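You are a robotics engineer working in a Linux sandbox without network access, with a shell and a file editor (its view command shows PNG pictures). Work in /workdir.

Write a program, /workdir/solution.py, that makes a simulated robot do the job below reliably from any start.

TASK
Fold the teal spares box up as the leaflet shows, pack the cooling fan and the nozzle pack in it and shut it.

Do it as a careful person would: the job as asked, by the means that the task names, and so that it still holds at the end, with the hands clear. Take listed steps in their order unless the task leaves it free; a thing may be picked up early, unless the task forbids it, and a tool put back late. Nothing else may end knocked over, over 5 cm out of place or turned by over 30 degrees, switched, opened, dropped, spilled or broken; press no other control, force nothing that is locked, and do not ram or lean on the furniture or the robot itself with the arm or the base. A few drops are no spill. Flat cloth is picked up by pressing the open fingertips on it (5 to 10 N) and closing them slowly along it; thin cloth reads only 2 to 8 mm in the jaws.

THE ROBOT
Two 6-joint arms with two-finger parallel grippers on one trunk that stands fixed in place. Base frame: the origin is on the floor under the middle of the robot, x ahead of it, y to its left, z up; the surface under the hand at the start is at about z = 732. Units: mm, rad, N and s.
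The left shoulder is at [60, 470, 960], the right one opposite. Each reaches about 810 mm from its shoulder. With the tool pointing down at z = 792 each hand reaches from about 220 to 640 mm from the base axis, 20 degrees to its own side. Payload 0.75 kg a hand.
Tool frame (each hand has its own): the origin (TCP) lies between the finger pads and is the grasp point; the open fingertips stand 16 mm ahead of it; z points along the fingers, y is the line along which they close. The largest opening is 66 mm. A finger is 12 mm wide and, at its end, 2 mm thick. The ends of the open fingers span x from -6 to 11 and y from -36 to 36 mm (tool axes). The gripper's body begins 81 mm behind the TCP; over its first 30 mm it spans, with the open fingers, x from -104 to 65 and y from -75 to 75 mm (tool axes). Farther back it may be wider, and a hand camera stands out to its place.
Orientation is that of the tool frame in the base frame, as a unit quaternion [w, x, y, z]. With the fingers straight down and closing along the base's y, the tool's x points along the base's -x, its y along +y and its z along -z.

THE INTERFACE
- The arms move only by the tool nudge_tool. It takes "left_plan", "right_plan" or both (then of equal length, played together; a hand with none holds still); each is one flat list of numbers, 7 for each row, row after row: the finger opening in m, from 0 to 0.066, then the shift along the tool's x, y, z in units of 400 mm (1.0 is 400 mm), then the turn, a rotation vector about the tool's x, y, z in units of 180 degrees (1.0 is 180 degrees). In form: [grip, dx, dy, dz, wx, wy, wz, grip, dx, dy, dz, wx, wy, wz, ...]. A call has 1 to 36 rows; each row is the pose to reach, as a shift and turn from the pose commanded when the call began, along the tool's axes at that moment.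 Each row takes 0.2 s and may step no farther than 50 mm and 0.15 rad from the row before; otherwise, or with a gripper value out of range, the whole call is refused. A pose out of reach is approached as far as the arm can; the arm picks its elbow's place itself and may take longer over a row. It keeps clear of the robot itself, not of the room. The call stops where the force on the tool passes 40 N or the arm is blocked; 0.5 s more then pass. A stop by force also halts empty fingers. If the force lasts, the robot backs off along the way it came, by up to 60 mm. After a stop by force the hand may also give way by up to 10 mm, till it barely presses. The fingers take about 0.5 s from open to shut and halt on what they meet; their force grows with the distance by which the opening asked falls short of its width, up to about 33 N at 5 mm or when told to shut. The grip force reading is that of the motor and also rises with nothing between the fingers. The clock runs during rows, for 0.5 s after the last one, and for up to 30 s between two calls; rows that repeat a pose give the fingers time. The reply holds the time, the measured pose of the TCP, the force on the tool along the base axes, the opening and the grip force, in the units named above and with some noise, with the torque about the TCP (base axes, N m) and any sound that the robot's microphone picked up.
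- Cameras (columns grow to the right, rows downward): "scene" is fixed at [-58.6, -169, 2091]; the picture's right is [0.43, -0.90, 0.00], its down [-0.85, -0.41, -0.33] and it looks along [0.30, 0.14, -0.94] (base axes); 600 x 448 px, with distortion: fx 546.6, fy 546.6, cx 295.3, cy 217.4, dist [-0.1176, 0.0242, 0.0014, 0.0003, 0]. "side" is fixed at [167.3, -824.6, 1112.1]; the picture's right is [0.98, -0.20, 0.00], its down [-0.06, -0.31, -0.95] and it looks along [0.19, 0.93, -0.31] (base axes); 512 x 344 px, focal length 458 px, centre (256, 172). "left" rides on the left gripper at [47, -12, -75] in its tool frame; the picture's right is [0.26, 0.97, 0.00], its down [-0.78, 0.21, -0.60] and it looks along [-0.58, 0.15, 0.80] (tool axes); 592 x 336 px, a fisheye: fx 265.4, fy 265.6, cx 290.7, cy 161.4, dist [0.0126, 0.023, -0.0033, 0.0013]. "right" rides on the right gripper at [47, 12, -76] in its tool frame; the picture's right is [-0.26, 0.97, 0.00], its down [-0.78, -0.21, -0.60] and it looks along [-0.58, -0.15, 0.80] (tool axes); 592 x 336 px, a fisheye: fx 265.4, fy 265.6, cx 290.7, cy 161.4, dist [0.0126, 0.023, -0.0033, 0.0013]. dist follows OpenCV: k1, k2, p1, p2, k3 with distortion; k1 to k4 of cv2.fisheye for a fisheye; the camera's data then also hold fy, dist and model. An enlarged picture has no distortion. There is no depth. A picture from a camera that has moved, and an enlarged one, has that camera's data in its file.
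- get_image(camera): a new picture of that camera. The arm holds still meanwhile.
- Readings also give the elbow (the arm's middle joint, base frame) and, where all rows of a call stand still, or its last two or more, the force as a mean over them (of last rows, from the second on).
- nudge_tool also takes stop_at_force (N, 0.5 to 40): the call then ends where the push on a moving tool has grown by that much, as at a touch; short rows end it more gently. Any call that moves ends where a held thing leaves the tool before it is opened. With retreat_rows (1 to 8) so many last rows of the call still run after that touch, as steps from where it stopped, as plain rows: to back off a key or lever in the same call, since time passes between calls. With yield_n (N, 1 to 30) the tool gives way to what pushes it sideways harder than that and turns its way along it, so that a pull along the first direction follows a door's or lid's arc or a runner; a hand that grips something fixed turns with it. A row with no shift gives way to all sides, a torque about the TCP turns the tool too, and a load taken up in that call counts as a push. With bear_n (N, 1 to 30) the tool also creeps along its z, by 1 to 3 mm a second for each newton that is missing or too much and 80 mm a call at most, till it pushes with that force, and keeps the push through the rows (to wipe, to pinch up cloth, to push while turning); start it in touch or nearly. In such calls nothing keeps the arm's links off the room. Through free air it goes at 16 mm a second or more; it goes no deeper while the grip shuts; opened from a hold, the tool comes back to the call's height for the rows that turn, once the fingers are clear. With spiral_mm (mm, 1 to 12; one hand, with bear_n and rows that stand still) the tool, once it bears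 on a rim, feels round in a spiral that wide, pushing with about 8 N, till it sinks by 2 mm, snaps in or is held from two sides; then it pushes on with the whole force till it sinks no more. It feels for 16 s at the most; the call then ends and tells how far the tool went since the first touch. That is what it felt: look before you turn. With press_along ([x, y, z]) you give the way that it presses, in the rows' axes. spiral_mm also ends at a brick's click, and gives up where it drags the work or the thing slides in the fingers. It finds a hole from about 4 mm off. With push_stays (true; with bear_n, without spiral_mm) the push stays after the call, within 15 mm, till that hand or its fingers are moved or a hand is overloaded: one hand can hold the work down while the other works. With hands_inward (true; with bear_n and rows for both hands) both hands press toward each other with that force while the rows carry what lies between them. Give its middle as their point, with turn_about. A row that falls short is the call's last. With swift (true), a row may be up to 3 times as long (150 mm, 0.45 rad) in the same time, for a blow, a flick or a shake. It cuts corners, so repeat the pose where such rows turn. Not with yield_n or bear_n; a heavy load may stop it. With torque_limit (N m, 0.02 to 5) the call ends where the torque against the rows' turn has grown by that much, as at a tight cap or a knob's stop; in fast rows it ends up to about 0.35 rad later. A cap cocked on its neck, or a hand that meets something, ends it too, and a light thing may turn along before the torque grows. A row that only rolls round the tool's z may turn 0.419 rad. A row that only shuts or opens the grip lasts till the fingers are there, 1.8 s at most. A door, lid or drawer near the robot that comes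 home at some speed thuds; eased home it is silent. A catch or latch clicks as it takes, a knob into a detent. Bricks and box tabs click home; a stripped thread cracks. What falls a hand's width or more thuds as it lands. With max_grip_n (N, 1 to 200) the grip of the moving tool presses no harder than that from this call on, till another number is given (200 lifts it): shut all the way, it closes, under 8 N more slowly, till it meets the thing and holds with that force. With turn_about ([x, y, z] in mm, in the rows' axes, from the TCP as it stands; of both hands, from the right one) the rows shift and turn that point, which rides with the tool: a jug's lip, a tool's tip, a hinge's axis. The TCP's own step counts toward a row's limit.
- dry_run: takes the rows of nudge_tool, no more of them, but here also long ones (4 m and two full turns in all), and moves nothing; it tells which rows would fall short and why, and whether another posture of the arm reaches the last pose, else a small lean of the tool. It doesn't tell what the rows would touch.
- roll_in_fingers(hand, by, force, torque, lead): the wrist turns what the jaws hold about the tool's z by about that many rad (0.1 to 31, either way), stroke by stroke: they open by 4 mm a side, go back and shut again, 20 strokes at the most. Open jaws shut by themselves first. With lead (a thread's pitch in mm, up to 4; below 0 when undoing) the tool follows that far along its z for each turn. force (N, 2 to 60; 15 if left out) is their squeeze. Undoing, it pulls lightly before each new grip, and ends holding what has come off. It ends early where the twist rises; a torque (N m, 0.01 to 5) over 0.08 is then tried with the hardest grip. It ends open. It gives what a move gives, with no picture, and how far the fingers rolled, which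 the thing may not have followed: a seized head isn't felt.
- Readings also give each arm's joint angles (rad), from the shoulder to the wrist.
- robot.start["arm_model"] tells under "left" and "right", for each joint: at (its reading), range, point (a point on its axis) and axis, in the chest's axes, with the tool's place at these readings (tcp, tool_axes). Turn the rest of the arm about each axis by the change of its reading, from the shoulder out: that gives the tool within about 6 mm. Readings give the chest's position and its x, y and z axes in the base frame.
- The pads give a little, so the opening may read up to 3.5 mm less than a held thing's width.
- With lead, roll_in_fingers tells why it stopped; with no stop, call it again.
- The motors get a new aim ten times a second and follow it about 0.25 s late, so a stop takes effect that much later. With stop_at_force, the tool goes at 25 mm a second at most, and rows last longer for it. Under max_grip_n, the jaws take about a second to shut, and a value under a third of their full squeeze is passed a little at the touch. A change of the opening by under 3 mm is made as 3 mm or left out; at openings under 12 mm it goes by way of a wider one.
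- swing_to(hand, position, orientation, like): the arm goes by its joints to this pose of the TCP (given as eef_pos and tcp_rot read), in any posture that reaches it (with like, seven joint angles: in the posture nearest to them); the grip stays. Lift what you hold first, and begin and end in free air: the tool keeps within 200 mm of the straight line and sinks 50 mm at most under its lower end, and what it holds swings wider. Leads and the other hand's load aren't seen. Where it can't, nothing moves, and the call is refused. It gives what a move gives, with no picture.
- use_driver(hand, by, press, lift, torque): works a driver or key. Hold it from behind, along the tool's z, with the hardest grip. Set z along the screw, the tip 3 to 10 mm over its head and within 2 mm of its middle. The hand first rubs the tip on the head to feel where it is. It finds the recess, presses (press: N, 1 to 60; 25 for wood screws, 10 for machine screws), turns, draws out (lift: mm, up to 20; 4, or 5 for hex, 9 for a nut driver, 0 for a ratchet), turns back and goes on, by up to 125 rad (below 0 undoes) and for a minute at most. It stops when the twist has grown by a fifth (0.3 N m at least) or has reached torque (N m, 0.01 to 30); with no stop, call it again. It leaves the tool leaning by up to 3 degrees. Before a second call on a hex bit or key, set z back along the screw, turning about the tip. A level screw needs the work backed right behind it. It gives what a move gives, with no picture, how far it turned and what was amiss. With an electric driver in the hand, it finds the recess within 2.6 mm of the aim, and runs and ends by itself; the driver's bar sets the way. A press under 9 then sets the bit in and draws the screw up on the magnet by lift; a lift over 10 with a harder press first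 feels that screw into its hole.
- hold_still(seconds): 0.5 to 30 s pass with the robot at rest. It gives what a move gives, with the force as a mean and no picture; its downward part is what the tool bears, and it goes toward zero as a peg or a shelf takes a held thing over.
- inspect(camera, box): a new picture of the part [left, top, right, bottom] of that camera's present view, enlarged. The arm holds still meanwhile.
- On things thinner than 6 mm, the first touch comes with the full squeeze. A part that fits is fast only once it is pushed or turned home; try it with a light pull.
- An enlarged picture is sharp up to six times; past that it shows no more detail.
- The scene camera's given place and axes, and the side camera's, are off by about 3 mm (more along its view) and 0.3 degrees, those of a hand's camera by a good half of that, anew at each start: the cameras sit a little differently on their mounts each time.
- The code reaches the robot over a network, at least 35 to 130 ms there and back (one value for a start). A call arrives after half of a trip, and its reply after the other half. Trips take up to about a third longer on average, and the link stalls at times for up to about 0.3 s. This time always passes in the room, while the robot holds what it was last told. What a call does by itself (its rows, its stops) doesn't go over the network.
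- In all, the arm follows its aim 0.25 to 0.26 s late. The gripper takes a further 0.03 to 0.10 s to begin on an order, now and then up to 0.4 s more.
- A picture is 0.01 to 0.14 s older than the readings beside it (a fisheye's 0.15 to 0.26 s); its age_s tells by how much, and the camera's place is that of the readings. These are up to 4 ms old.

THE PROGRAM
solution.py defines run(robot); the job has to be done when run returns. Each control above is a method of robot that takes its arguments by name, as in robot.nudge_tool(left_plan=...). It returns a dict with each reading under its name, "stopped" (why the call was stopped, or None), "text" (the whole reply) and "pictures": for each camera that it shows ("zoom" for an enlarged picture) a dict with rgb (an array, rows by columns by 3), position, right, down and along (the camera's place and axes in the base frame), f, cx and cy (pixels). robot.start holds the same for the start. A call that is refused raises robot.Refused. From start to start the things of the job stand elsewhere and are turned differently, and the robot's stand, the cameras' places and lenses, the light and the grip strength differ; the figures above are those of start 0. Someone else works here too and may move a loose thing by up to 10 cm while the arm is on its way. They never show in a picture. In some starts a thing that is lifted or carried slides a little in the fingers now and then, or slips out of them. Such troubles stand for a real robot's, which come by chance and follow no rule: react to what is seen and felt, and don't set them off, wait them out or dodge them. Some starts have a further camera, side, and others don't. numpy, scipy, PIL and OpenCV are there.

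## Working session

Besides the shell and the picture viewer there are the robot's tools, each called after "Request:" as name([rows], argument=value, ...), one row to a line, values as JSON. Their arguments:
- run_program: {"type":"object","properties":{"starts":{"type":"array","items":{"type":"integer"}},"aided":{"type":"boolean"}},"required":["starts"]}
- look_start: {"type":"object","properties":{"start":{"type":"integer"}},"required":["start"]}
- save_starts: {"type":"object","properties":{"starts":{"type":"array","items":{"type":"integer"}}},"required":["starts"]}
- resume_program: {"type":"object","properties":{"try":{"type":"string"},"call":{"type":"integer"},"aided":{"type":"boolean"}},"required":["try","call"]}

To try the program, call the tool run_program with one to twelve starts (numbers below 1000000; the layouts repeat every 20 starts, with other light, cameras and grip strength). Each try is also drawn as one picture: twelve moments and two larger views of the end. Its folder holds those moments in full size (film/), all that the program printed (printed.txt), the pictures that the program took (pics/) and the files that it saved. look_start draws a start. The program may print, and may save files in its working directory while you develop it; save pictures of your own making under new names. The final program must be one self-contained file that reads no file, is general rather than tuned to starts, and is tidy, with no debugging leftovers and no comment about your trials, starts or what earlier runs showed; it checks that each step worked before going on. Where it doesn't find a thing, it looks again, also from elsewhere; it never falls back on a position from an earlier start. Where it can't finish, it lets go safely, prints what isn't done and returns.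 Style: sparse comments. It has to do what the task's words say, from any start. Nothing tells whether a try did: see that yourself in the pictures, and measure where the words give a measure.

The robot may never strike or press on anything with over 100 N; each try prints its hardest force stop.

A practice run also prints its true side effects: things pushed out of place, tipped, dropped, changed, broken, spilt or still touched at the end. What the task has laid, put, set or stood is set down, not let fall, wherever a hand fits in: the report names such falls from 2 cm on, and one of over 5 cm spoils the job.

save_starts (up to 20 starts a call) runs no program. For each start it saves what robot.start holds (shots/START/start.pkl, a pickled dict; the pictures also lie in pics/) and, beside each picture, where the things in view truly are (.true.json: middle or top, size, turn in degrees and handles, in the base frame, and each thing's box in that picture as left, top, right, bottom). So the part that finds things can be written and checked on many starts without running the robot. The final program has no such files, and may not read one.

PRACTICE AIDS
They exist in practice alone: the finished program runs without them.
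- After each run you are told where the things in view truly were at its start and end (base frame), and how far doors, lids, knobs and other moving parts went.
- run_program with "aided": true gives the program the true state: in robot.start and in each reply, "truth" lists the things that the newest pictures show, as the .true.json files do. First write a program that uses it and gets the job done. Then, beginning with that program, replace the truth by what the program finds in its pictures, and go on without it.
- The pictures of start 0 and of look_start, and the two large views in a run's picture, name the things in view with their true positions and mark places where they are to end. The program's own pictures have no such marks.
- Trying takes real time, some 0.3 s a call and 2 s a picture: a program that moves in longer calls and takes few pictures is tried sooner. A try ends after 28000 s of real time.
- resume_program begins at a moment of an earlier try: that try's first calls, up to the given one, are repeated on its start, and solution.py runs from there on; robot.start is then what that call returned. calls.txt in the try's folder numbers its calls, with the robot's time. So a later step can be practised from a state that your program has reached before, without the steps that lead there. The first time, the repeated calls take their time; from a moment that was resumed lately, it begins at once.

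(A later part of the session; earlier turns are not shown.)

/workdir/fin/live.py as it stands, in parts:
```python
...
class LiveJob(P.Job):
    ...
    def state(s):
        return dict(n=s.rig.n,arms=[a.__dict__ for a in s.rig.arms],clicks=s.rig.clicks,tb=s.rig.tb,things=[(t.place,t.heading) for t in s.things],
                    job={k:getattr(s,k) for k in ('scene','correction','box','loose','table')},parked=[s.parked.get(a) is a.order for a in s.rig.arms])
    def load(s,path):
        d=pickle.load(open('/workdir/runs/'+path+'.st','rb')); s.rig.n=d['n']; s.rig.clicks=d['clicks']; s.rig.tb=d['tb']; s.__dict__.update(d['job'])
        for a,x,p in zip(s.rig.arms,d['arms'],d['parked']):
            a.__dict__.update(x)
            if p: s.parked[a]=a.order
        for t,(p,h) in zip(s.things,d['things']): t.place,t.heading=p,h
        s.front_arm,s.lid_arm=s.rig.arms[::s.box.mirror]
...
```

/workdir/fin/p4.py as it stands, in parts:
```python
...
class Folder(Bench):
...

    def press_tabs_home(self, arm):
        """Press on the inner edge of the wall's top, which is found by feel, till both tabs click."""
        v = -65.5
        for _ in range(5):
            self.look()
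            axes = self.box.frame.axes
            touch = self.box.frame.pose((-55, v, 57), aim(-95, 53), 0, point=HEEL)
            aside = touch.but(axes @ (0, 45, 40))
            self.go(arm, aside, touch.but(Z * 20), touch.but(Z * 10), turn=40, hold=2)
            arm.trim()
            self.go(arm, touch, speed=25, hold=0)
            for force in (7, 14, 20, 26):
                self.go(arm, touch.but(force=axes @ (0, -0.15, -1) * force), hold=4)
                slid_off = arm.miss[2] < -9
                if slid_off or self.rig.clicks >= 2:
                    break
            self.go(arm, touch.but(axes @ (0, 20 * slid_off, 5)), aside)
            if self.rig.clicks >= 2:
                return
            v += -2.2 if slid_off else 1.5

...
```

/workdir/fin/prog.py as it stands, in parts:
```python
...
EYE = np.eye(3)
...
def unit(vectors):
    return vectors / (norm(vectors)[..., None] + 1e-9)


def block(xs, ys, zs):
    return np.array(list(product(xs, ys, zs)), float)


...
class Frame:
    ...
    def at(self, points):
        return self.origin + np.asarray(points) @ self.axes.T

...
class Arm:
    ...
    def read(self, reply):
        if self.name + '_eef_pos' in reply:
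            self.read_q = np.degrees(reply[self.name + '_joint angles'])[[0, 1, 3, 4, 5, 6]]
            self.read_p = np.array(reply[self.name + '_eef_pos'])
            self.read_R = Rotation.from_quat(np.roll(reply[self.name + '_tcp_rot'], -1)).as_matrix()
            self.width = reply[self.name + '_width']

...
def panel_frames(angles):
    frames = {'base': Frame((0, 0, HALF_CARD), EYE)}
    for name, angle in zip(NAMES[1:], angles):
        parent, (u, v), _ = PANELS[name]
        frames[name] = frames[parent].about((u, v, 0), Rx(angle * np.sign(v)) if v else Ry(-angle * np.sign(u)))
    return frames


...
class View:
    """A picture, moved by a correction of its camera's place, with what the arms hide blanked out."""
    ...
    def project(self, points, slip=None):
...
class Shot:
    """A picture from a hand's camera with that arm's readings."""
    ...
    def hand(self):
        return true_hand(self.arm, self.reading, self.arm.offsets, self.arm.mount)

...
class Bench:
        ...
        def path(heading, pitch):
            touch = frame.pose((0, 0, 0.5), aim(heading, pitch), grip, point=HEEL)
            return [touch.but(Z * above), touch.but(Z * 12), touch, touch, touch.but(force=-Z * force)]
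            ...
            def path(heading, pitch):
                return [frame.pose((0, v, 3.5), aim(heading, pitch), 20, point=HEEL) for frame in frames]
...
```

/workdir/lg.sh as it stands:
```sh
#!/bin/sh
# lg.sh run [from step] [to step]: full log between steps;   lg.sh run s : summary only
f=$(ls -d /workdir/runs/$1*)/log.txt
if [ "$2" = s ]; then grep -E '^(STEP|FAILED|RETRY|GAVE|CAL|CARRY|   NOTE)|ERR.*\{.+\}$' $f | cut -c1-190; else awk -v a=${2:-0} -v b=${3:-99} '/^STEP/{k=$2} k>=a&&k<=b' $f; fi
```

View /workdir/v/a.png

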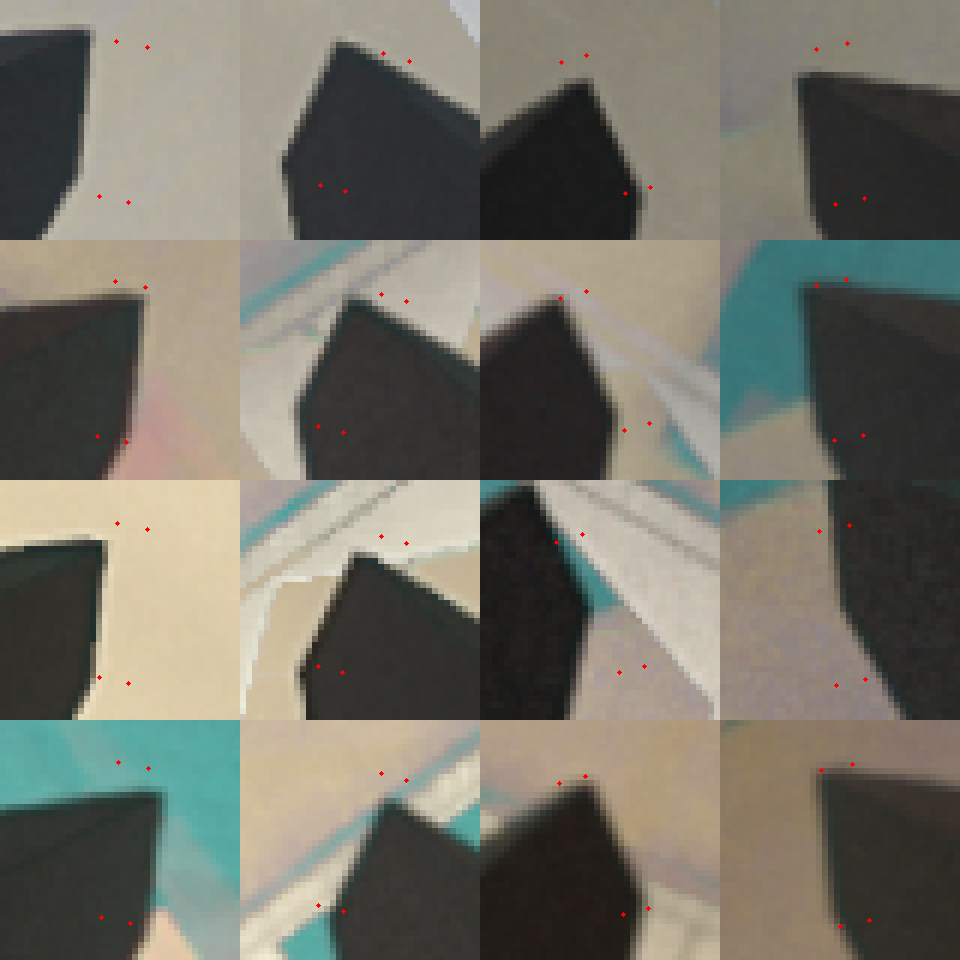

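```bash
cd /workdir; cat > /tmp/cm.py <<'EOF'
import sys,pickle,glob; sys.path[:0]=['/workdir/fin','/workdir/src']
import numpy as np, prog as P, cv2
from prog import unit,Frame,EYE,View
from PIL import Image
from scipy.optimize import least_squares
np.set_printoptions(precision=1,suppress=True,linewidth=200)
def mkarm(name):
    arm=P.Arm.__new__(P.Arm); arm.name=name; arm.sign=-1 if arm.name=='left' else 1; arm.shoulder=np.array([60.0,-470*arm.sign,960]); arm.offsets,arm.mount=np.zeros((2,6)); return arm
def mk(d,arm=None):
    if arm is None: arm=mkarm(d['arm']); arm.offsets=d['offsets']; arm.mount=d['mount']
    s=P.Shot.__new__(P.Shot); s.picture=d['picture']; s.arm=arm; s.reading=d['reading']; s.width=d['width']; return s
def corners(pics,hand,width):
    v=View(pics[0],Frame((0,0,0),EYE)); grey=np.log(np.max([p['rgb'] for p in pics],(0,3))+10.).astype(np.float32); out=[]
    for sy in (-1,1):
        c,a,b=v.project(hand.at([(8,sy*width/2,16),(3,sy*width/2,16),(9.5,sy*(width/2+2),11)]))
        x,y=c.round().astype(int)-22; w=grey[y:y+45,x:x+45]; lo=np.percentile(w,5); w=np.clip(w,lo,lo+0.9)
        pts=np.argwhere(w<lo+0.45)[:,::-1]; best=pts[(pts@(unit(c-a)+unit(c-b))).argmax()]
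        out.append(cv2.cornerSubPix(w,np.float32([[best]]),(5,5),(1,1),(3,30,0.01))[0,0]+(x,y))
    return v,np.array(out)
if __name__=='__main__':
  A={'left':[],'right':[]}
  for st in range(20):
    r=pickle.load(open(f'/workdir/shots/{st}/start.pkl','rb'))
    for name in A:
        arm=mkarm(name); arm.read(r); hand=Frame(arm.read_p,arm.read_R)
        try: v,c=corners([r['pictures'][name]],hand,arm.width)
        except Exception as e: continue
        P3=[least_squares(lambda x:v.project(hand.at([*x,16]))-c[k],(8,33*(2*k-1))).x for k in (0,1)]
        A[name].append(np.r_[P3[0],P3[1]])
  for n in A: a=np.array(A[n]); print(n,len(a),np.median(a,0),a.std(0),'dx',np.median(a[:,0]-a[:,2]),'dy',np.median(a[:,3]-a[:,1]),1.5*np.median(abs(a[:,3]-a[:,1]-np.median(a[:,3]-a[:,1])))); print(a.T)
  for run in ['052_start0','052_start2','052_start10','052_start14','044_start6']:
    fs=sorted(glob.glob(f'/workdir/runs/{run}/h0[0-3]*.pkl'))[:12]; D=[pickle.load(open(f,'rb')) for f in fs]
    for name in A:
        S=[mk(d) for d in D if d['arm']==name]; hand=Frame(*S[0].reading[1:]); v,c=corners([s.picture for s in S],hand,66)
        C=P.block((8,),(-33,33),(16,)); f=least_squares(lambda m:(v.project(hand.at(C-m))-c).ravel(),(0,0,0))
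        print(run,name,f.x,f.fun,[l.strip() for l in open(f'/workdir/runs/{run}/log.txt') if l.startswith('CAL '+name)])
EOF
python3 /tmp/cm.py
```

```text
left 20 [  8.5 -33.4   9.9  32.8] [1.3 1.4 3.9 5.2] dx -0.32455937139855084 dy 66.27832111842224 2.3672639766901753
[[  8.6   9.8   8.4   6.6   8.7   8.9   7.2   7.5  10.5   8.5   7.9   9.1   6.3   9.    6.4   6.5   8.    9.7   9.8   9.9]
 [-37.3 -35.1 -33.5 -33.6 -34.1 -32.  -31.2 -33.3 -32.9 -36.1 -34.8 -33.8 -32.7 -31.9 -33.  -32.3 -34.4 -33.  -33.5 -33.1]
 [ 14.1  14.3   8.4  16.2  16.6   9.6   7.1  17.6  10.6   8.3   7.6  13.9   6.6   8.9   6.3  14.5  18.4  10.    7.6   9.9]
 [ 20.5  22.4  30.9  30.9  30.2  34.   35.2  32.9  33.8  32.7  32.7  21.9  33.8  34.6  33.7  20.4  34.9  34.2  23.3  34.5]]
right 20 [  7.6 -33.4   8.5  33.1] [1.6 2.7 2.3 1.5] dx -0.39433442133633045 dy 66.2642799495666 1.493166236851284
[[  6.4   7.7   7.1   9.2   8.5   7.4   7.5   5.5   7.6   8.1  11.7   7.5   7.3   7.3   7.3   7.8  10.1   9.8   8.2  12. ]
 [-33.5 -34.8 -35.2 -32.7 -34.  -33.7 -32.8 -31.6 -32.  -32.9 -35.3 -31.  -34.3 -33.9 -32.9 -33.4 -32.9 -34.7 -33.4 -21.9]
 [  6.6   8.6   7.5   9.8   8.9   7.9   8.3   5.6   8.    8.7  12.   17.1   7.7   7.7   8.1   8.5  10.3  10.2   8.6  10.4]
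 [ 32.1  33.7  32.4  34.3  33.2  31.1  34.5  34.4  33.6  32.2  33.9  27.7  31.7  33.3  33.6  32.8  33.5  33.   31.3  32.7]]
052_start0 left [-0.5  3.6  0.8] [-0.1  0.4  0.1 -0.4] ['CAL left [ 1.2  0.3 -0.4 -2.5 -1.  -0.1] [-0.5  3.9  0.2  0.  -0.   0. ]']
052_start0 right [ 1.8  1.3 -0.4] [-0.1 -0.2  0.   0.2] ['CAL right [-1.  -0.3  0.2  1.6  0.8 -2.8] [ 2.2  1.1 -0.6 -0.1 -0.3 -0. ]']
052_start2 left [ 1.8  0.7 -2.5] [ 0.  -0.2 -0.1  0.2] ['CAL left [ 1.1 -0.3  0.4 -0.9 -1.8 -1.9] [ 1.   0.1 -2.5 -0.1 -0.1  0. ]']
052_start2 right [-0.8  1.4  1.8] [-0.1 -0.4  0.1  0.4] ['CAL right [-0.1  0.1 -0.1 -1.1  1.8 -0.9] [-0.6  1.4 -0.  -0.1 -0.2 -0. ]']
052_start10 left [0.3 2.2 2.4] [-0.1  0.4  0.1 -0.4] ['CAL left [-0.1  0.3 -0.6  0.4  0.6 -0.4] [0.6 0.8 0.4 0.  0.  0. ]']
052_start10 right [-6.3  0.   4.1] [-0.1 -0.2  0.   0.2] ['CAL right [ 0.6  0.8 -0.9 -2.5  0.9  0.6] [-5.3 -0.3  2.  -0.1 -0.1  0. ]']
052_start14 left [ 1.4 -1.1  0.5] [-0.   0.1  0.  -0.1] ['CAL left [ 0.8  0.7 -0.7 -3.6  0.9  0.4] [ 1.4 -0.3 -0.7 -0.  -0.  -0. ]']
052_start14 right [0.4 0.2 0.1] [-0.2 -0.7  0.1  0.7] ['CAL right [-0.6 -0.2 -0.3  2.8 -0.3  1.3] [ 0.2  0.7 -0.1  0.  -0.2  0. ]']
044_start6 left [-0.1 -1.9  1.5] [ 0. -0. -0.  0.] ['CAL left [ 0.9 -0.1  0.5 -1.9 -1.3  1.2] [ 1.5 -0.6  0.1 -0.  -0.  -0. ]']
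044_start6 right [-0.2 -1.9  1.2] [-0.2 -0.8  0.1  0.8] ['CAL right [-0.9  0.4 -0.6  1.   1.7 -0.9] [ 0.6 -0.8 -0.4 -0.   0.  -0. ]']
```

```bash
cd /workdir; ./lg.sh 052_start14 9 9 | cut -c1-160 | sed 's/lock_front:[0-9]*\///; s/press_tabs_home/pth/' | head -56; ./lg.sh 052_start0 9 9 | grep -E 'pth|press_tabs' | sed 's/lock_front:[0-9]*\///; s/press_tabs_home/pth/' | cut -c1-130
```

```text
STEP 9 lock the inner wall call 199 real 371
   200 hold_far_side:971 [413.1  20.9 166.9]   B* e[0,3,-1] f[4,5,1] w40
LOOK 201 hold_far_side:972 [415.   24.5 167. ] sup 0.88 moved 0.1 cpu 0.3 {} ERR [1.8 3.7 0.1] {'fw': 10, 'wt': 29, 'iw': -49}
   202 hold_far_side:974 [413.1  20.9 166.9]   B* e[0,1,3] f[1,3,2] w40
   203 hold_far_side:975 [412.5  20.9 167.2]  fs=91 B* e[0,1,1] f[4,4,2] w2
   204 lock_front:1034 [412.7  20.7 167.1]   B* e[0,1,2] f[-4,-8,10] w2
LOOK 205 carry_out:1348/lock_front:1035 [414.4  24.3 167.2] sup 0.91 moved 1.2 cpu 0.3 {} ERR [1.7 3.6 0.1] {'fw': 10, 'wt': 29, 'iw': -49}
   206 lock_front:1045 [412.3  20.4 167. ]   F* e[0,-3,-4] f[2,-2,1] w45 B e[0,1,2] f[-3,-6,10] w2
   207 lock_front:1046 [412.3  20.2 167. ]  fw=88 wt=26 iw=65 F* e[1,0,0] f[4,-2,2] w45 B e[0,2,2] f[-3,-6,11] w2
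   208 lock_front:1047 [412.2  20.1 167. ]  fw=91 wt=33 iw=91 nfe=93 F* e[-2,2,4] f[3,-5,6] w42 B e[0,2,2] f[-3,-6,10] w2
   209 lock_front:1048 [413.5  18.4 166.8]  wt=37 iw=113 ns=86 nfe=90 ffe=93 F* e[-6,3,21] f[2,-3,8] w26 B e[-1,4,1] f[0,0,13] w2
   NOTE 210 carry_out:1348/lock_front:1049 ['stopped in row 5 (left hand): the held thing left the tool; the commanded pose is now the measured one']
   211 lock_front:1049 [413.6  19.1 166.8]  iw=121 ffe=91 F* e[-4,6,12] f[-4,5,0] w24 B e[-1,2,1] f[5,7,13] w2
   212 lock_front:1050 [413.8  19.7 166.6]  wt=58 ns=88 F* e[-4,0,9] f[5,-1,16] w8 B e[-2,2,2] f[1,4,12] w2
   213 lock_front:1051 [413.9  19.7 166.7]  wt=52 F* e[2,0,-4] f[-2,3,3] w17 B e[-1,2,2] f[2,4,14] w2
   214 lock_front:1052 [413.7  20.4 166.6]  wt=46 F* e[1,3,-1] f[-5,5,-3] w18 B e[-1,2,2] f[1,1,12] w2
   215 lock_front:1053 [414.8  20.5 166.1] 1 wt=53 F* e[-1,0,0] f[1,0,0] w10 B e[-2,2,1] f[0,2,11] w2
   216 lock_front:1056 [417.1  21.4 166.4]  wt=57 F e[-3,-2,1] f[-1,2,1] w8 B* e[2,2,-7] f[0,0,-3] w30
LOOK 217 pth:1012 [419.3  24.8 166.4] sup 0.87 moved 6.4 cpu 0.3 {} ERR [2.2 3.4 0. ] {'wt': 15, 'iw': -14, 'fs': -4}
   218 pth:1016 [417.7  21.4 166.6] 1  F e[-3,-2,2] f[0,2,1] w8 B* e[-2,2,-4] f[5,8,1] w0
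   219 pth:1018 [418.4  22.  167.2] 1 wt=59 F e[-3,-2,2] f[-2,1,0] w8 B* e[-1,-1,4] f[2,4,2] w0
   220 pth:1020 [418.7  22.2 167.2] 1  F e[-3,-3,1] f[-1,1,-1] w8 B* e[-1,1,2] f[-5,-7,12] w0
   221 pth:1020 [418.6  22.1 167.2] 1 iw=120 F e[-3,-3,1] f[-1,1,0] w8 B* e[0,4,-1] f[-2,-1,14] w0
   222 pth:1020 [418.4  22.  167.2] 1  F e[-2,-2,1] f[-1,1,-7] w8 B* e[1,6,-2] f[-6,-6,18] w0
   223 pth:1020 [418.2  22.  167.2] 1 wt=61 F e[-2,-2,1] f[-2,0,-9] w8 B* e[1,7,-3] f[-6,-5,22] w0
   224 pth:1024 [419.1  22.3 167.6] 1  F e[-3,-3,2] f[-2,1,-1] w8 B* e[2,0,-4] f[-4,-7,-1] w0
LOOK 225 pth:1012 [421.6  25.7 167.6] sup 0.89 moved 8.7 cpu 0.2 {} ERR [2.5 3.4 0. ] {'wt': 11, 'iw': -11, 'fs': -4}
   226 pth:1016 [419.2  21.9 167.6] 1  F e[-3,-3,2] f[-1,2,-2] w8 B* e[2,0,0] f[5,8,2] w0
   227 pth:1018 [419.8  22.1 167.7] 1  F e[-3,-3,3] f[-1,1,-4] w8 B* e[0,-1,4] f[4,7,3] w0
   228 pth:1020 [420.3  22.3 167.8] 2  F e[-4,-3,2] f[-1,0,-6] w8 B* e[-1,-1,3] f[-4,-6,11] w0
   229 pth:1020 [420.2  22.4 167.8] 2  F e[-4,-3,2] f[-1,1,-7] w8 B* e[0,3,0] f[-3,-3,16] w0
   230 pth:1020 [420.   22.4 167.7] 2  F e[-4,-3,2] f[0,1,-8] w8 B* e[0,7,-2] f[-5,-5,19] w0
   231 pth:1020 [419.8  22.5 167.7] 2  F e[-3,-2,2] f[0,0,-7] w8 B* e[0,7,-3] f[-4,-2,22] w0
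   232 pth:1024 [420.2  22.1 167.8] 2  F e[-3,-2,2] f[-1,0,-2] w8 B* e[2,-2,-2] f[-4,-6,-2] w0
LOOK 233 pth:1012 [422.7  25.7 167.9] sup 0.81 moved 2.7 cpu 0.2 {} ERR [2.4 3.5 0.1] {'wt': 11, 'iw': -11, 'fs': -4}
   234 pth:1016 [420.3  21.9 167.8] 2  F e[-4,-2,3] f[-1,0,-2] w8 B* e[-2,-1,1] f[5,8,1] w0
   235 pth:1018 [420.3  21.9 167.8] 2  F e[-4,-2,3] f[0,1,-4] w8 B* e[1,1,2] f[1,4,4] w0
   236 pth:1020 [420.2  21.9 167.8] 2  F e[-4,-2,3] f[-1,0,-4] w8 B* e[0,1,2] f[0,3,10] w0
   237 pth:1020 [420.   21.9 167.8] 2  F e[-4,-2,3] f[-2,1,-6] w8 B* e[0,3,0] f[-5,-5,16] w0
   238 pth:1020 [419.8  21.9 167.7] 2  F e[-4,-2,3] f[-1,0,-6] w8 B* e[2,6,-3] f[-6,-5,21] w0
   239 pth:1020 [420.1  22.  167.9] 2  F e[-4,-2,3] f[-1,1,-2] w8 B* e[16,23,-50] f[0,0,1] w0
   240 pth:1024 [420.3  21.6 167.8] 2  F e[-4,-2,4] f[-1,1,-2] w8 B* e[2,0,-5] f[-4,-6,-3] w0
LOOK 241 pth:1012 [422.4  25.1 167.9] sup 0.86 moved 0.6 cpu 0.3 {} ERR [2.1 3.5 0.1] {'wt': 12, 'iw': -11, 'ns': 3, 'fs': -4, 'nbe'
   242 pth:1016 [420.3  21.1 167.8] 2  F e[-4,-2,4] f[-1,0,-2] w8 B* e[-1,0,0] f[4,8,1] w0
   243 pth:1018 [420.3  21.1 167.8] 3  F e[-4,-2,4] f[0,-1,-4] w8 B* e[2,0,4] f[-1,2,5] w0
   244 pth:1020 [420.3  21.3 167.8] 3  F e[-4,-2,4] f[-1,1,-6] w8 B* e[1,0,3] f[-1,-2,12] w0
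   245 pth:1020 [420.2  21.4 167.8] 3  F e[-4,-2,4] f[0,1,-6] w8 B* e[2,3,2] f[-1,-2,17] w0
   246 pth:1020 [420.   21.6 167.6] 3  F e[-4,-2,4] f[-1,0,-6] w8 B* e[3,6,0] f[-4,-6,20] w0
   247 pth:1020 [419.9  21.6 167.6] 3  F e[-4,-2,4] f[-1,0,-6] w8 B* e[3,10,-4] f[1,4,20] w0
   248 pth:1024 [421.1  21.8 168.1] 3  F e[-4,-2,5] f[-1,0,-1] w8 B* e[2,2,-5] f[-2,-5,-1] w0
LOOK 249 pth:1012 [423.4  25.3 168.1] sup 0.89 moved 2.1 cpu 0.2 {} ERR [2.3 3.5 0. ] {'wt': 11, 'iw': -10, 'ns': 3, 'fs': -4, 'nbe'
   250 pth:1016 [421.   21.5 168. ] 2  F e[-4,-2,5] f[-1,-1,-2] w8 B* e[2,0,-1] f[4,8,1] w0
   251 pth:1018 [421.   21.3 167.9] 3  F e[-4,-2,5] f[-1,-1,-3] w8 B* e[-1,-1,4] f[4,7,4] w0
   252 pth:1020 [420.9  21.5 167.9] 3  F e[-4,-2,5] f[0,1,-3] w8 B* e[0,1,2] f[-3,-5,12] w0
   253 pth:1020 [420.7  21.4 167.8] 3  F e[-4,-2,5] f[-1,1,-6] w8 B* e[0,4,1] f[-5,-7,16] w0
   254 pth:1020 [420.6  21.6 167.7] 3  F e[-4,-2,5] f[-1,0,-5] w8 B* e[1,6,-1] f[-1,1,19] w0
LOOK 241 pth:1012 [420.8  19.3 167.2] sup 0.91 moved 0.9 cpu 0.3 {} ERR [1.8 1.4 0.2] {'wt': 6, 'iw': -6}
   242 pth:1016 [419.2  18.2 167. ]   F e[0,0,2] f[-2,1,0] w9 B* e[0,0,1] f[4,8,0] w0
   243 pth:1018 [419.3  18.2 167. ]   F e[0,0,2] f[-1,1,0] w9 B* e[0,0,2] f[-1,-1,4] w0
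   244 pth:1020 [419.2  18.5 167. ] 1  F e[0,-1,1] f[-2,2,0] w9 B* e[1,2,-1] f[-2,-3,11] w0
   245 pth:1020 [419.1  18.9 166.8] 1  F e[0,-1,1] f[-3,3,1] w9 B* e[1,5,-3] f[-3,-3,14] w0
   246 pth:1020 [418.7  19.  166.7]  wt=68 iw=112 F e[0,-1,2] f[-2,2,-1] w9 B* e[2,5,-2] f[-6,-8,18] w0
   247 pth:1020 [418.8  19.3 166.8]  wt=74 iw=106 F e[0,-1,2] f[-1,2,0] w9 B* e[15,25,-49] f[-1,-1,1] w0
   248 pth:1024 [419.1  19.3 166.8]   F e[0,-1,2] f[-1,1,1] w9 B* e[1,1,-4] f[-4,-6,-2] w0
LOOK 249 pth:1012 [421.2  20.3 166.9] sup 0.90 moved 1.8 cpu 0.2 {} ERR [2.1 1.1 0.1] {}
   250 pth:1016 [419.2  19.1 166.9]   F e[0,-1,3] f[0,1,0] w9 B* e[0,1,-1] f[6,7,1] w0
   251 pth:1018 [419.2  19.  166.9]   F e[0,-1,3] f[-1,1,0] w9 B* e[0,0,1] f[3,5,2] w0
   252 pth:1020 [419.   19.  166.7] 1  F e[0,-1,3] f[-2,2,0] w9 B* e[3,-1,0] f[-1,-4,10] w0
   253 pth:1020 [418.8  19.1 166.6] 1 fw=90 F e[0,-1,3] f[-3,3,0] w9 B* e[3,-1,1] f[-5,-10,15] w0
   254 pth:1020 [418.7  18.9 166.6] 1  F e[0,-1,3] f[-2,2,0] w9 B* e[5,1,0] f[-4,-10,17] w0
   255 pth:1020 [418.3  18.8 166.7] 1  F e[1,0,3] f[-4,3,-3] w9 B* e[8,2,0] f[0,-6,24] w0
   256 pth:1024 [418.6  18.4 166.7] 1  F e[0,0,4] f[-1,1,-1] w9 B* e[-1,0,-3] f[-5,-7,-1] w0
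LOOK 257 pth:1012 [420.8  19.3 167. ] sup 0.90 moved 1.2 cpu 0.2 {} ERR [2.2 0.9 0.3] {}
   258 pth:1016 [418.8  18.4 166.8] 1  F e[0,0,4] f[-1,1,-2] w9 B* e[-1,-1,2] f[5,8,1] w0
   259 pth:1018 [419.1  18.4 166.9] 1 fs=90 F e[0,0,4] f[-1,1,-3] w9 B* e[1,0,2] f[-1,1,3] w0
   260 pth:1020 [419.1  18.4 166.9] 1  F e[0,-1,4] f[-1,2,-5] w9 B* e[1,0,1] f[-1,-2,11] w0
   261 pth:1020 [418.4  18.3 166.8] 1  F e[0,0,4] f[0,3,-6] w9 B* e[1,1,2] f[-6,-9,16] w0
   262 pth:1020 [416.8  17.3 166.8] 1 ns=89 F e[2,1,4] f[-1,3,-6] w9 B* e[1,3,2] f[-2,-7,20] w0
   NOTE 263 pth:1020 ['heard: click, click']
   263 pth:1020 [416.3  16.9 166.7] 1 wt=79 iw=101 F e[2,2,4] f[0,4,-7] w9 B* e[3,3,1] f[-7,-13,23] w0
   264 pth:1024 [418.1  17.8 166.6] 1  F e[1,0,4] f[0,0,-2] w9 B* e[2,2,-6] f[-4,-7,-2] w0
```

```bash
cd /workdir; for r in 052_start14 052_start0 052_start10 047; do echo == $r; ./lg.sh $r 8 8 | grep -E 'raise_front' | tail -4 | cut -c1-130; ./lg.sh $r 8 8 | tail -1 | cut -c1-170; done;  ./lg.sh 052_start10 9 9 | sed 's/lock_front:[0-9]*\///; s/press_tabs_home/pth/' | cut -c1-130 | sed -n '8,40p'
```

```text
== 052_start14
   190 raise_front:1000 [414.9  20.9 166.6]  fw=13 wt=8 iw=7 bw=0 lid=0 F e[-1,-1,2] f[0,-1,-4] w24 B* e[-1,3,0] f[1,3,8] w2
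   191 raise_front:1001 [414.4  20.2 166.7]  fw=81 F* e[0,-1,0] f[4,-4,2] w24 B e[1,2,0] f[1,3,10] w2
   192 raise_front:1002 [414.4  20.3 166.7]  fw=91 wt=30 iw=68 ffe=100 F* e[-5,9,15] f[2,0,14] w24 B e[1,3,-1] f[0,2,10] w2
   194 raise_front:1005 [414.4  20.5 166.7]  fw=49 wt=18 iw=49 ns=83 nfe=88 ffe=97 F* e[-1,0,0] f[-5,1,-3] w24 B e[1,3,-1] f[0,1,1
LOOK 199 carry_out:1354 [415.1  24.5 167. ] sup 0.92 moved 3.7 cpu 0.8 {'fw': 59} ERR [1.9 3.5 0.1] {'fw': 10, 'wt': 29, 'iw': -49}
== 052_start0
   215 raise_front:1000 [420.   20.3 166.8]  fw=12 wt=6 iw=6 bw=0 F e[1,-1,-1] f[4,-1,0] w24 B* e[-2,2,2] f[-1,-1,12] w2
   216 raise_front:1001 [419.7  19.1 167.1]  fw=81 F* e[1,0,0] f[4,-4,1] w24 B e[-2,3,2] f[1,0,11] w2
   217 raise_front:1002 [419.5  19.  167. ]  fw=90 wt=68 iw=33 ns=86 F* e[-2,8,13] f[3,1,12] w24 B e[-1,3,2] f[-2,-1,10] w2
   219 raise_front:1005 [419.3  19.2 167. ]  fw=50 wt=42 iw=18 ns=84 nfe=92 F* e[0,0,-1] f[-5,1,-2] w24 B e[-1,3,2] f[-1,0,13] w2
LOOK 224 carry_out:1354 [418.2  20.6 167.4] sup 0.75 moved 3.5 cpu 0.9 {'fw': 50} ERR [1.6 1.4 0.2] {'wt': 6, 'iw': -18}
== 052_start10
   238 raise_front:1000 [417.6  25.7 167.5]  fw=13 wt=7 iw=6 bw=0 lid=0 F e[0,-2,-1] f[4,-1,2] w24 B* e[0,4,-1] f[0,1,9] w2
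   239 raise_front:1001 [417.2  24.4 167.8]  fw=82 F* e[0,-1,1] f[4,-3,2] w24 B e[0,5,-2] f[0,3,9] w2
   240 raise_front:1002 [417.3  24.4 167.8]  fw=87 wt=80 iw=16 ns=87 F* e[-1,6,14] f[9,-4,14] w25 B e[0,4,-1] f[-1,1,8] w2
   242 raise_front:1005 [417.4  24.2 167.8]  fw=48 wt=45 iw=5 ns=82 nfe=93 F* e[-2,-1,-1] f[-5,2,-3] w24 B e[-1,5,-1] f[0,2,11] w2
LOOK 247 carry_out:1354 [411.7  22.5 167.2] sup 0.94 moved 8.0 cpu 0.8 {'fw': 50} ERR [-0.5 -1.  -0. ] {'iw': -5}
== 047
   213 raise_front:992 [418.4  19.4 167.2]  fw=11 wt=6 iw=6 bw=0 lid=0 F e[0,-1,-2] f[4,-2,2] w25 B* e[0,3,0] f[-1,1,9] w2
   214 raise_front:993 [417.9  17.8 167.6]  fw=79 F* e[2,-1,-1] f[4,-3,2] w24 B e[0,5,-1] f[0,1,9] w2
   215 raise_front:994 [417.9  17.7 167.6]  fw=86 wt=82 iw=13 ns=87 F* e[-2,7,14] f[6,-3,17] w25 B e[0,5,-2] f[-2,-1,7] w2
   217 raise_front:997 [418.1  17.7 167.6]  fw=47 wt=47 iw=2 ns=84 nfe=92 F* e[0,1,-1] f[-6,2,-3] w24 B e[-1,6,-2] f[0,1,11] w2
LOOK 222 carry_out:1324 [413.4  18.8 167.4] sup 0.91 moved 6.4 cpu 0.8 {'fw': 48} ERR [-0.3  0.6 -0.7] {}
   254 lock_front:1045 [412.4  23.3 166.8]   F* e[1,0,-2] f[4,-1,1] w44 B e[0,0,1] f[-4,-9,11] w2
   255 lock_front:1046 [412.1  22.8 166.8]  fw=91 wt=63 iw=11 ns=84 nfe=99 F* e[-1,-2,2] f[4,-5,4] w44 B e[0,0,1] f[-2,-5,11] w2
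   256 lock_front:1047 [412.1  22.5 166.9]  wt=69 iw=53 ns=87 nfe=95 F* e[-4,0,5] f[2,-3,6] w42 B e[1,1,0] f[-2,-6,12] w2
   257 lock_front:1048 [412.   21.6 167.1]  wt=72 iw=90 nfe=91 ffe=92 F* e[-3,0,6] f[-6,3,-1] w24 B e[0,2,0] f[-1,-4,11] w2
   258 lock_front:1049 [411.9  21.5 167.1]  fw=89 iw=92 F* e[1,5,1] f[-3,5,-4] w24 B e[0,2,0] f[-2,-6,10] w2
   259 lock_front:1050 [412.4  20.4 167.2]  iw=109 ffe=90 F* e[0,1,1] f[-4,4,0] w8 B e[-1,3,1] f[-2,-3,12] w2
   260 lock_front:1051 [412.4  20.4 167.2]  wt=70 F* e[2,0,-3] f[2,-1,2] w17 B e[-1,3,0] f[-2,-3,11] w2
   261 lock_front:1052 [412.4  20.3 167.2]   F* e[1,0,0] f[-3,3,-3] w17 B e[-1,3,0] f[-2,-4,11] w2
   262 lock_front:1053 [412.3  21.  166.8]   F* e[2,1,0] f[7,-4,6] w9 B e[-1,3,0] f[-2,-2,10] w2
   263 lock_front:1056 [412.6  20.4 166.7]   F e[1,1,0] f[3,-2,3] w9 B* e[1,1,-1] f[1,1,-2] w30
LOOK 264 pth:1012 [412.5  19.2 166.5] sup 0.89 moved 3.8 cpu 0.3 {} ERR [-0.1 -1.2 -0.1] {'wt': 3}
   265 pth:1016 [412.8  20.2 166.7]   F e[1,2,0] f[3,-2,4] w9 B* e[1,0,2] f[5,8,1] w0
   266 pth:1018 [412.9  20.1 166.6]   F e[1,2,0] f[3,-2,4] w9 B* e[-2,2,-1] f[0,-1,2] w0
   267 pth:1020 [413.   20.1 166.6]   F e[1,2,0] f[3,-3,6] w9 B* e[-1,2,-2] f[-5,-7,10] w0
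   268 pth:1020 [413.   20.  166.6]   F e[0,2,1] f[4,-3,6] w9 B* e[-1,7,-5] f[-1,1,13] w0
   269 pth:1020 [413.2  19.9 166.6]  wt=77 iw=104 fs=89 F e[1,2,0] f[2,0,3] w8 B* e[0,7,-7] f[-3,-2,16] w0
   270 pth:1020 [413.3  20.  166.7]  wt=79 iw=101 F e[1,2,0] f[2,-1,4] w9 B* e[14,23,-48] f[-1,-3,2] w0
   271 pth:1024 [413.4  19.9 166.7]   F e[1,1,-1] f[2,-1,5] w9 B* e[-2,0,-2] f[-4,-7,-2] w0
LOOK 272 pth:1012 [413.4  18.3 166.6] sup 0.77 moved 1.4 cpu 0.3 {} ERR [-0.  -1.6 -0.1] {'wt': -7, 'iw': 6, 'fs': 3}
   273 pth:1016 [413.4  19.8 166.8]   F e[1,1,-1] f[3,-3,4] w9 B* e[-2,2,0] f[4,6,1] w0
   274 pth:1018 [413.4  19.8 166.8]   F e[1,1,-1] f[2,-2,4] w9 B* e[-1,-3,3] f[0,0,2] w0
   275 pth:1020 [413.4  19.7 166.8]   F e[1,1,-1] f[1,0,4] w9 B* e[3,-2,-2] f[-3,-5,9] w0
   276 pth:1020 [413.4  19.6 166.7]   F e[1,1,-1] f[0,-1,3] w9 B* e[4,0,-2] f[-2,-7,14] w0
   277 pth:1020 [413.3  19.7 166.7]  fw=90 F e[1,1,-1] f[2,0,2] w9 B* e[6,2,-2] f[-3,-8,19] w0
   NOTE 278 pth:1020 ['heard: click, click']
   278 pth:1020 [413.2  19.6 166.6]   F e[0,2,-1] f[2,-1,4] w9 B* e[6,3,-3] f[-6,-13,22] w0
   279 pth:1024 [413.2  19.2 166.6]   F e[0,2,-1] f[3,-1,6] w9 B* e[2,-2,-1] f[-4,-8,-1] w0
   280 clear:726 [413.3  19.1 166.6]   F e[0,2,-1] f[2,-2,6] w9 B* e[0,-1,-1] f[0,1,-2] w0
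   282 lock_front:1060 [413.5  19.3 166.5]   F* e[1,-1,0] f[-4,3,-3] w24
   283 lock_front:1061 [413.5  19.3 166.5]   F* e[1,0,-1] f[0,0,-3] w66
LOOK 284 carry_out:1348/lock_front:1066 [413.2  18.4 166.5] sup 0.76 moved 0.7 cpu 0.3 {} ERR [-0.4 -0.8 -0. ] {'wt': 12, 'iw': -1
   285 lock_front:1068 [413.5  19.3 166.5]   F* e[0,0,0] f[6,-4,1] w50
   286 lock_front:1069 [413.4  19.6 166.5]  wt=84 iw=96 F* e[3,-2,-2] f[-7,2,22] w50
```

```bash
cd /workdir; cat > /tmp/a.py <<'EOF'
from cm import *
for run in ['052_start14','052_start0','052_start2','052_start10','051_start6']:
    for f in sorted(glob.glob(f'/workdir/runs/{run}/s[0-9]*.pkl')):
        d=pickle.load(open(f,'rb'))
        if 'lock_front' not in d['where'] or d['tb']['front wall']<80: continue
        b=d['tb']; F=P.panel_frames(b.state[3:]); tab=F['inner wall'].at((0,-185.4,0)); cr=F['inner wall'].at((0,-131.3,0))
        print(run,f[-8:-4],np.array([b[n] for n in ('front wall','wall top','inner wall','near front ear','far front ear','near side','far side')]),'tab',tab[1:],'crease',cr[1:])
EOF
cd /tmp; python3 a.py; cd /workdir; ./lg.sh 052_start14 9 9 | cut -c1-160 | sed 's/lock_front:[0-9]*\///; s/press_tabs_home/pth/' | grep -A22 'RETRY 9 1' | cut -c1-140
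```

```text
052_start0 s269 [ 89.6  78.3 100.8  89.6  89.6  88.8  90.4] tab [-64.2   1.8] crease [-65.4  55.9]
052_start2 s304 [ 89.6  78.6 100.4  89.6  89.6  88.8  91.2] tab [-64.1   1.8] crease [-65.4  55.9]
052_start10 s284 [ 89.6  78.5 100.6  89.6  89.6  88.8  88.8] tab [-64.2   1.8] crease [-65.4  55.9]
051_start6 s253 [89.5 80.4 98.7 89.6 89.6 88.8 88.8] tab [-64.1   1.6] crease [-65.5  55.7]
RETRY 9 1
   264 drag:861 [423.9  -1.4 166.2]   F* e[-1,0,-2] f[5,-4,0] w20 B* e[0,3,-2] f[2,2,1] w19
LOOK 265 bring:876/drag:862 [425.9   2.4 166.3] sup 0.93 moved 0.1 cpu 0.2 {} ERR [2.  3.7 0.1] {'wt': 12, 'iw': -11}
   266 drag:864 [424.8  -0.4 166.2]   F* e[3,-3,-1] f[-1,2,12] w20 B* e[-1,2,1] f[2,-1,14] w19
   267 drag:866 [415.9  18.6 167.8]   F* e[6,-6,-2] f[-5,2,1] w20 B* e[-2,2,1] f[-1,8,12] w19
   268 drag:868 [416.3  19.  167.9]   F* e[-3,1,6] f[2,-1,-1] w20 B* e[-2,0,2] f[0,1,-3] w19
   269 clear:726 [416.1  19.  167.9]   F* e[-1,-2,1] f[-1,0,-2] w20 B e[-2,-1,2] f[0,1,-1] w19
   271 clear:726 [416.3  19.  167.9]   B* e[-2,0,0] f[1,0,-3] w19
LOOK 273 bring:878 [418.4  22.6 167.9] sup 0.94 moved 25.2 cpu 0.4 {} ERR [2.2 3.6 0. ] {'wt': 12, 'iw': -11, 'ffe': 3}
   274 hold_far_side:971 [416.3  19.1 167.9]   B* e[-2,0,-1] f[4,5,1] w39
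LOOK 275 hold_far_side:972 [418.4  22.5 167.9] sup 0.91 moved 0.2 cpu 0.2 {} ERR [2.1 3.4 0. ] {'wt': 12, 'iw': -11, 'ffe': 4}
   276 hold_far_side:974 [416.3  19.1 167.9]   B* e[0,1,0] f[3,4,2] w39
   277 hold_far_side:975 [416.1  18.8 167.7]  fs=91 B* e[-1,0,1] f[-5,-5,0] w2
   278 lock_front:1034 [416.   18.4 167.8]   B* e[0,1,2] f[-4,-5,14] w2
LOOK 279 carry_out:1348/lock_front:1035 [418.2  21.8 167.8] sup 0.90 moved 0.9 cpu 0.3 {} ERR [ 2.2  3.5 -0. ] {'wt': 12, 'iw': -11, 'ffe': 
   280 lock_front:1045 [416.   18.3 167.9]   F* e[-1,0,1] f[2,0,3] w66 B e[0,1,1] f[-4,-5,12] w2
   281 lock_front:1046 [415.9  18.2 167.9]  fw=82 F* e[0,-5,-3] f[4,-4,4] w66 B e[0,1,2] f[-4,-4,12] w2
   282 lock_front:1047 [415.1  17.5 168.3]  fw=86 wt=40 iw=92 F* e[-2,-2,1] f[4,-3,4] w42 B e[1,1,1] f[-3,-3,13] w2
   NOTE 283 carry_out:1348/lock_front:1048 ['stopped in row 10 (left hand): the held thing left the tool; the commanded pose is now the meas
   284 lock_front:1048 [415.6  17.7 168. ]  fw=89 wt=49 iw=113 ns=87 F* e[-1,1,2] f[-4,4,-3] w24 B e[0,1,1] f[1,1,14] w2
   285 lock_front:1049 [415.5  17.8 168. ]  iw=118 F* e[2,1,-2] f[-5,5,-4] w24 B e[0,1,1] f[1,1,12] w2
   286 lock_front:1050 [416.6  17.9 167.4] 1 wt=58 iw=121 ffe=90 F* e[1,-1,-1] f[-1,2,0] w8 B e[-1,2,1] f[-1,0,12] w2
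   287 lock_front:1051 [416.3  18.2 167.5]  wt=54 iw=118 F* e[1,1,0] f[2,0,-2] w18 B e[0,1,1] f[0,0,13] w2
```

```bash
cd /tmp; sed -i "s/'lock_front' not in d\['where'\]/'press_tabs' not in d['where']/" a.py; python3 a.py | awk '!/start14/ || n++<8'; sed -n 1,60p /workdir/src/boxm.py | head -70
```

```text
052_start14 s217 [ 90.5  57.3 121.7  90.   90.   87.9  91.7] tab [-65.   4.] crease [-65.5  58.1]
052_start14 s225 [ 90.5  60.7 118.8  90.   90.   88.   91.6] tab [-65.3   3.6] crease [-65.3  57.7]
052_start14 s233 [ 90.5  60.6 118.9  90.   90.   88.   91.6] tab [-65.3   3.6] crease [-65.3  57.7]
052_start14 s241 [ 90.5  60.5 119.1  90.   90.   88.   91.6] tab [-65.4   3.6] crease [-65.3  57.7]
052_start14 s249 [ 90.4  61.  118.5  90.   90.   88.   91.5] tab [-65.3   3.6] crease [-65.3  57.7]
052_start14 s291 [ 90.5  58.6 120.8  90.   90.   87.9  91.7] tab [-65.3   3.8] crease [-65.4  57.9]
052_start14 s299 [ 90.5  60.5 119.1  90.   90.   88.   91.7] tab [-65.4   3.6] crease [-65.3  57.7]
052_start14 s307 [ 90.5  60.6 118.9  90.   90.   88.   91.6] tab [-65.3   3.6] crease [-65.3  57.7]
052_start0 s241 [ 90.2  66.  113.9  89.7  89.7  88.2  91.6] tab [-65.4   3.1] crease [-65.3  57.2]
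052_start0 s249 [ 89.8  73.8 106.4  89.6  89.6  88.5  91.4] tab [-65.4   2.3] crease [-65.4  56.4]
052_start0 s257 [ 89.8  73.8 106.4  89.6  89.6  88.5  90.5] tab [-65.4   2.3] crease [-65.4  56.4]
052_start2 s286 [ 90.   69.1 110.9  89.6  89.6  88.3  91.6] tab [-65.3   2.8] crease [-65.3  56.9]
052_start2 s293 [ 89.9  72.6 107.6  89.6  89.6  88.4  91.4] tab [-65.4   2.4] crease [-65.3  56.5]
052_start10 s264 [ 89.9  69.4 109.2  89.6  89.6  88.3  91.4] tab [-64.    2.8] crease [-65.4  56.9]
052_start10 s272 [ 89.7  78.9 101.5  89.6  89.6  88.8  88.8] tab [-65.4   1.7] crease [-65.3  55.8]
051_start6 s239 [ 89.9  69.6 108.7  89.9  89.6  88.3  91.6] tab [-63.7   2.8] crease [-65.4  56.8]
051_start6 s244 [ 90.   70.2 109.9  89.6  89.6  88.3  88.3] tab [-65.4   2.7] crease [-65.3  56.8]
from base0 import *
import cv2
TABLE=732.; TH=3.
def _sym(p): return p+[(-u,v) for u,v in p[::-1]]
def _mir(p): return [(-u,v) for u,v in p[::-1]]
_side=[(86.5,-68.8),(139.4,-68.8),(139.4,68.8),(86.5,68.8)]
_bear=[(90,68.3),(137.8,68.3),(137.8,108.3),(128.2,128.1),(90,128.1)]
_fear=[(u,-v) for u,v in _bear[::-1]]
_wing=[(82,131.2),(90.9,133),(100.2,138.6),(109.2,149),(117.9,163),(126.5,180.3),(126.5,233.3),(82,250.5)]
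# name: parent, pivot (u, v), axis (u, v), outline in the flat blank (anticlockwise)
PANELS={
 'base':(None,None,None,_sym([(86.5,-71.6),(86.5,71.6)])),
 'rside':('base',(86.5,0),(0,-1),_side),
 'lside':('base',(-86.5,0),(0,1),_mir(_side)),
 'rbear':('rside',(113,68.3),(1,0),_bear),
 'lbear':('lside',(-113,68.3),(1,0),_mir(_bear)),
 'rfear':('rside',(113,-68.3),(-1,0),_fear),
 'lfear':('lside',(-113,-68.3),(-1,0),_mir(_fear)),
 'front':('base',(0,-71.6),(-1,0),_sym([(88,-124.6),(88,-77),(86.5,-71.6)])),
 'top':('front',(0,-124.6),(-1,0),_sym([(84,-131.3),(84,-124.6)])),
 'inner':('top',(0,-131.3),(-1,0),_sym([(30.3,-182.7),(32,-185.7),(63,-185.7),(64.8,-182.7),(80.7,-182.7),(83.8,-131.3)])),
 'back':('base',(0,71.6),(1,0),_sym([(86.5,71.6),(86.5,124.6)])),
 'lid':('back',(0,124.6),(1,0),_sym([(82.6,124.6),(82.6,257.6)])),
 'rwing':('lid',(82,191),(0,-1),_wing),
 'lwing':('lid',(-82,191),(0,1),_mir(_wing)),
 'flap':('lid',(0,257.6),(1,0),_sym([(77,257.6),(65.3,302)])),
}
TN={'rside':'right side','lside':'left side','rbear':'right back ear','lbear':'left back ear','rfear':'right front ear','lfear':'left front ear','front':'front wall','top':'wall top','inner':'inner wall','back':'back wall','lid':'lid','rwing':'right lid wing','lwing':'left lid wing','flap':'lid flap'}
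def frames(ang):
    """Pose (R, t) of each panel: flat (u, v, height over the mid-plane) -> box frame."""
    F={'base':(np.eye(3),np.array([0,0,TH/2]))}
    for n,(par,piv,ax,_) in PANELS.items():
        if par is None: continue
        R0,t0=F[par]; a=np.radians(ang.get(n,0.)); R=rv(np.array([ax[0],ax[1],0.])*a); p=np.array([piv[0],piv[1],0.])
        F[n]=(R0@R,t0+R0@(p-R@p))
    return F
CEN={'base':(0,0),'back':(0,98.2),'front':(0,-98.2),'inner':(0,-157.4),'lbear':(-113,97.6),'rbear':(113,97.6),'lfear':(-113,-97.6),'rfear':(113,-97.6),'lwing':(-102.1,194.5),'rwing':(102.1,194.5),'lside':(-113.1,0),'rside':(113.1,0),'lid':(0,191.2),'flap':(0,279.6),'top':(0,-128.1)}
def truth_state(tr):
    T={t['name']:t for t in tr}
    ang={k:T['teal spares box '+v]['now'] for k,v in TN.items() if 'teal spares box '+v in T}
    F=frames(ang); A=[];B=[]
    if 'teal spares box' in T: A.append([0,0,1.5]); B.append(T['teal spares box']['centre'])
    for k,v in TN.items():
        t=T.get('teal spares box '+v)
        if t is None: continue
        par=PANELS[k][0]; ok=True; q=par
        while q!='base':
            ok&= q in ang; q=PANELS[q][0]
        if not ok: continue
        A.append(F[k][0]@[*CEN[k],0]+F[k][1]); B.append(t['centre'])
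        if 'ear' not in k: A.append(F[par][0]@[*PANELS[k][1],0]+F[par][1]); B.append(t['pivot'])
    A=np.array(A,float);B=np.array(B,float)
    if len(A)<3: return None,ang
    a=A[:,:2]-A[:,:2].mean(0); b=B[:,:2]-B[:,:2].mean(0)
    yaw=np.arctan2((a[:,0]*b[:,1]-a[:,1]*b[:,0]).sum(),(a*b).sum())
    c=B.mean(0)-rz(yaw)@A.mean(0)
    return np.array([c[0],c[1],np.degrees(yaw)]),ang
def flat_edges(step=4.):
    S=4; m=np.zeros((520*S,320*S),np.uint8)
    for n,(_,_,_,pl) in PANELS.items():
```

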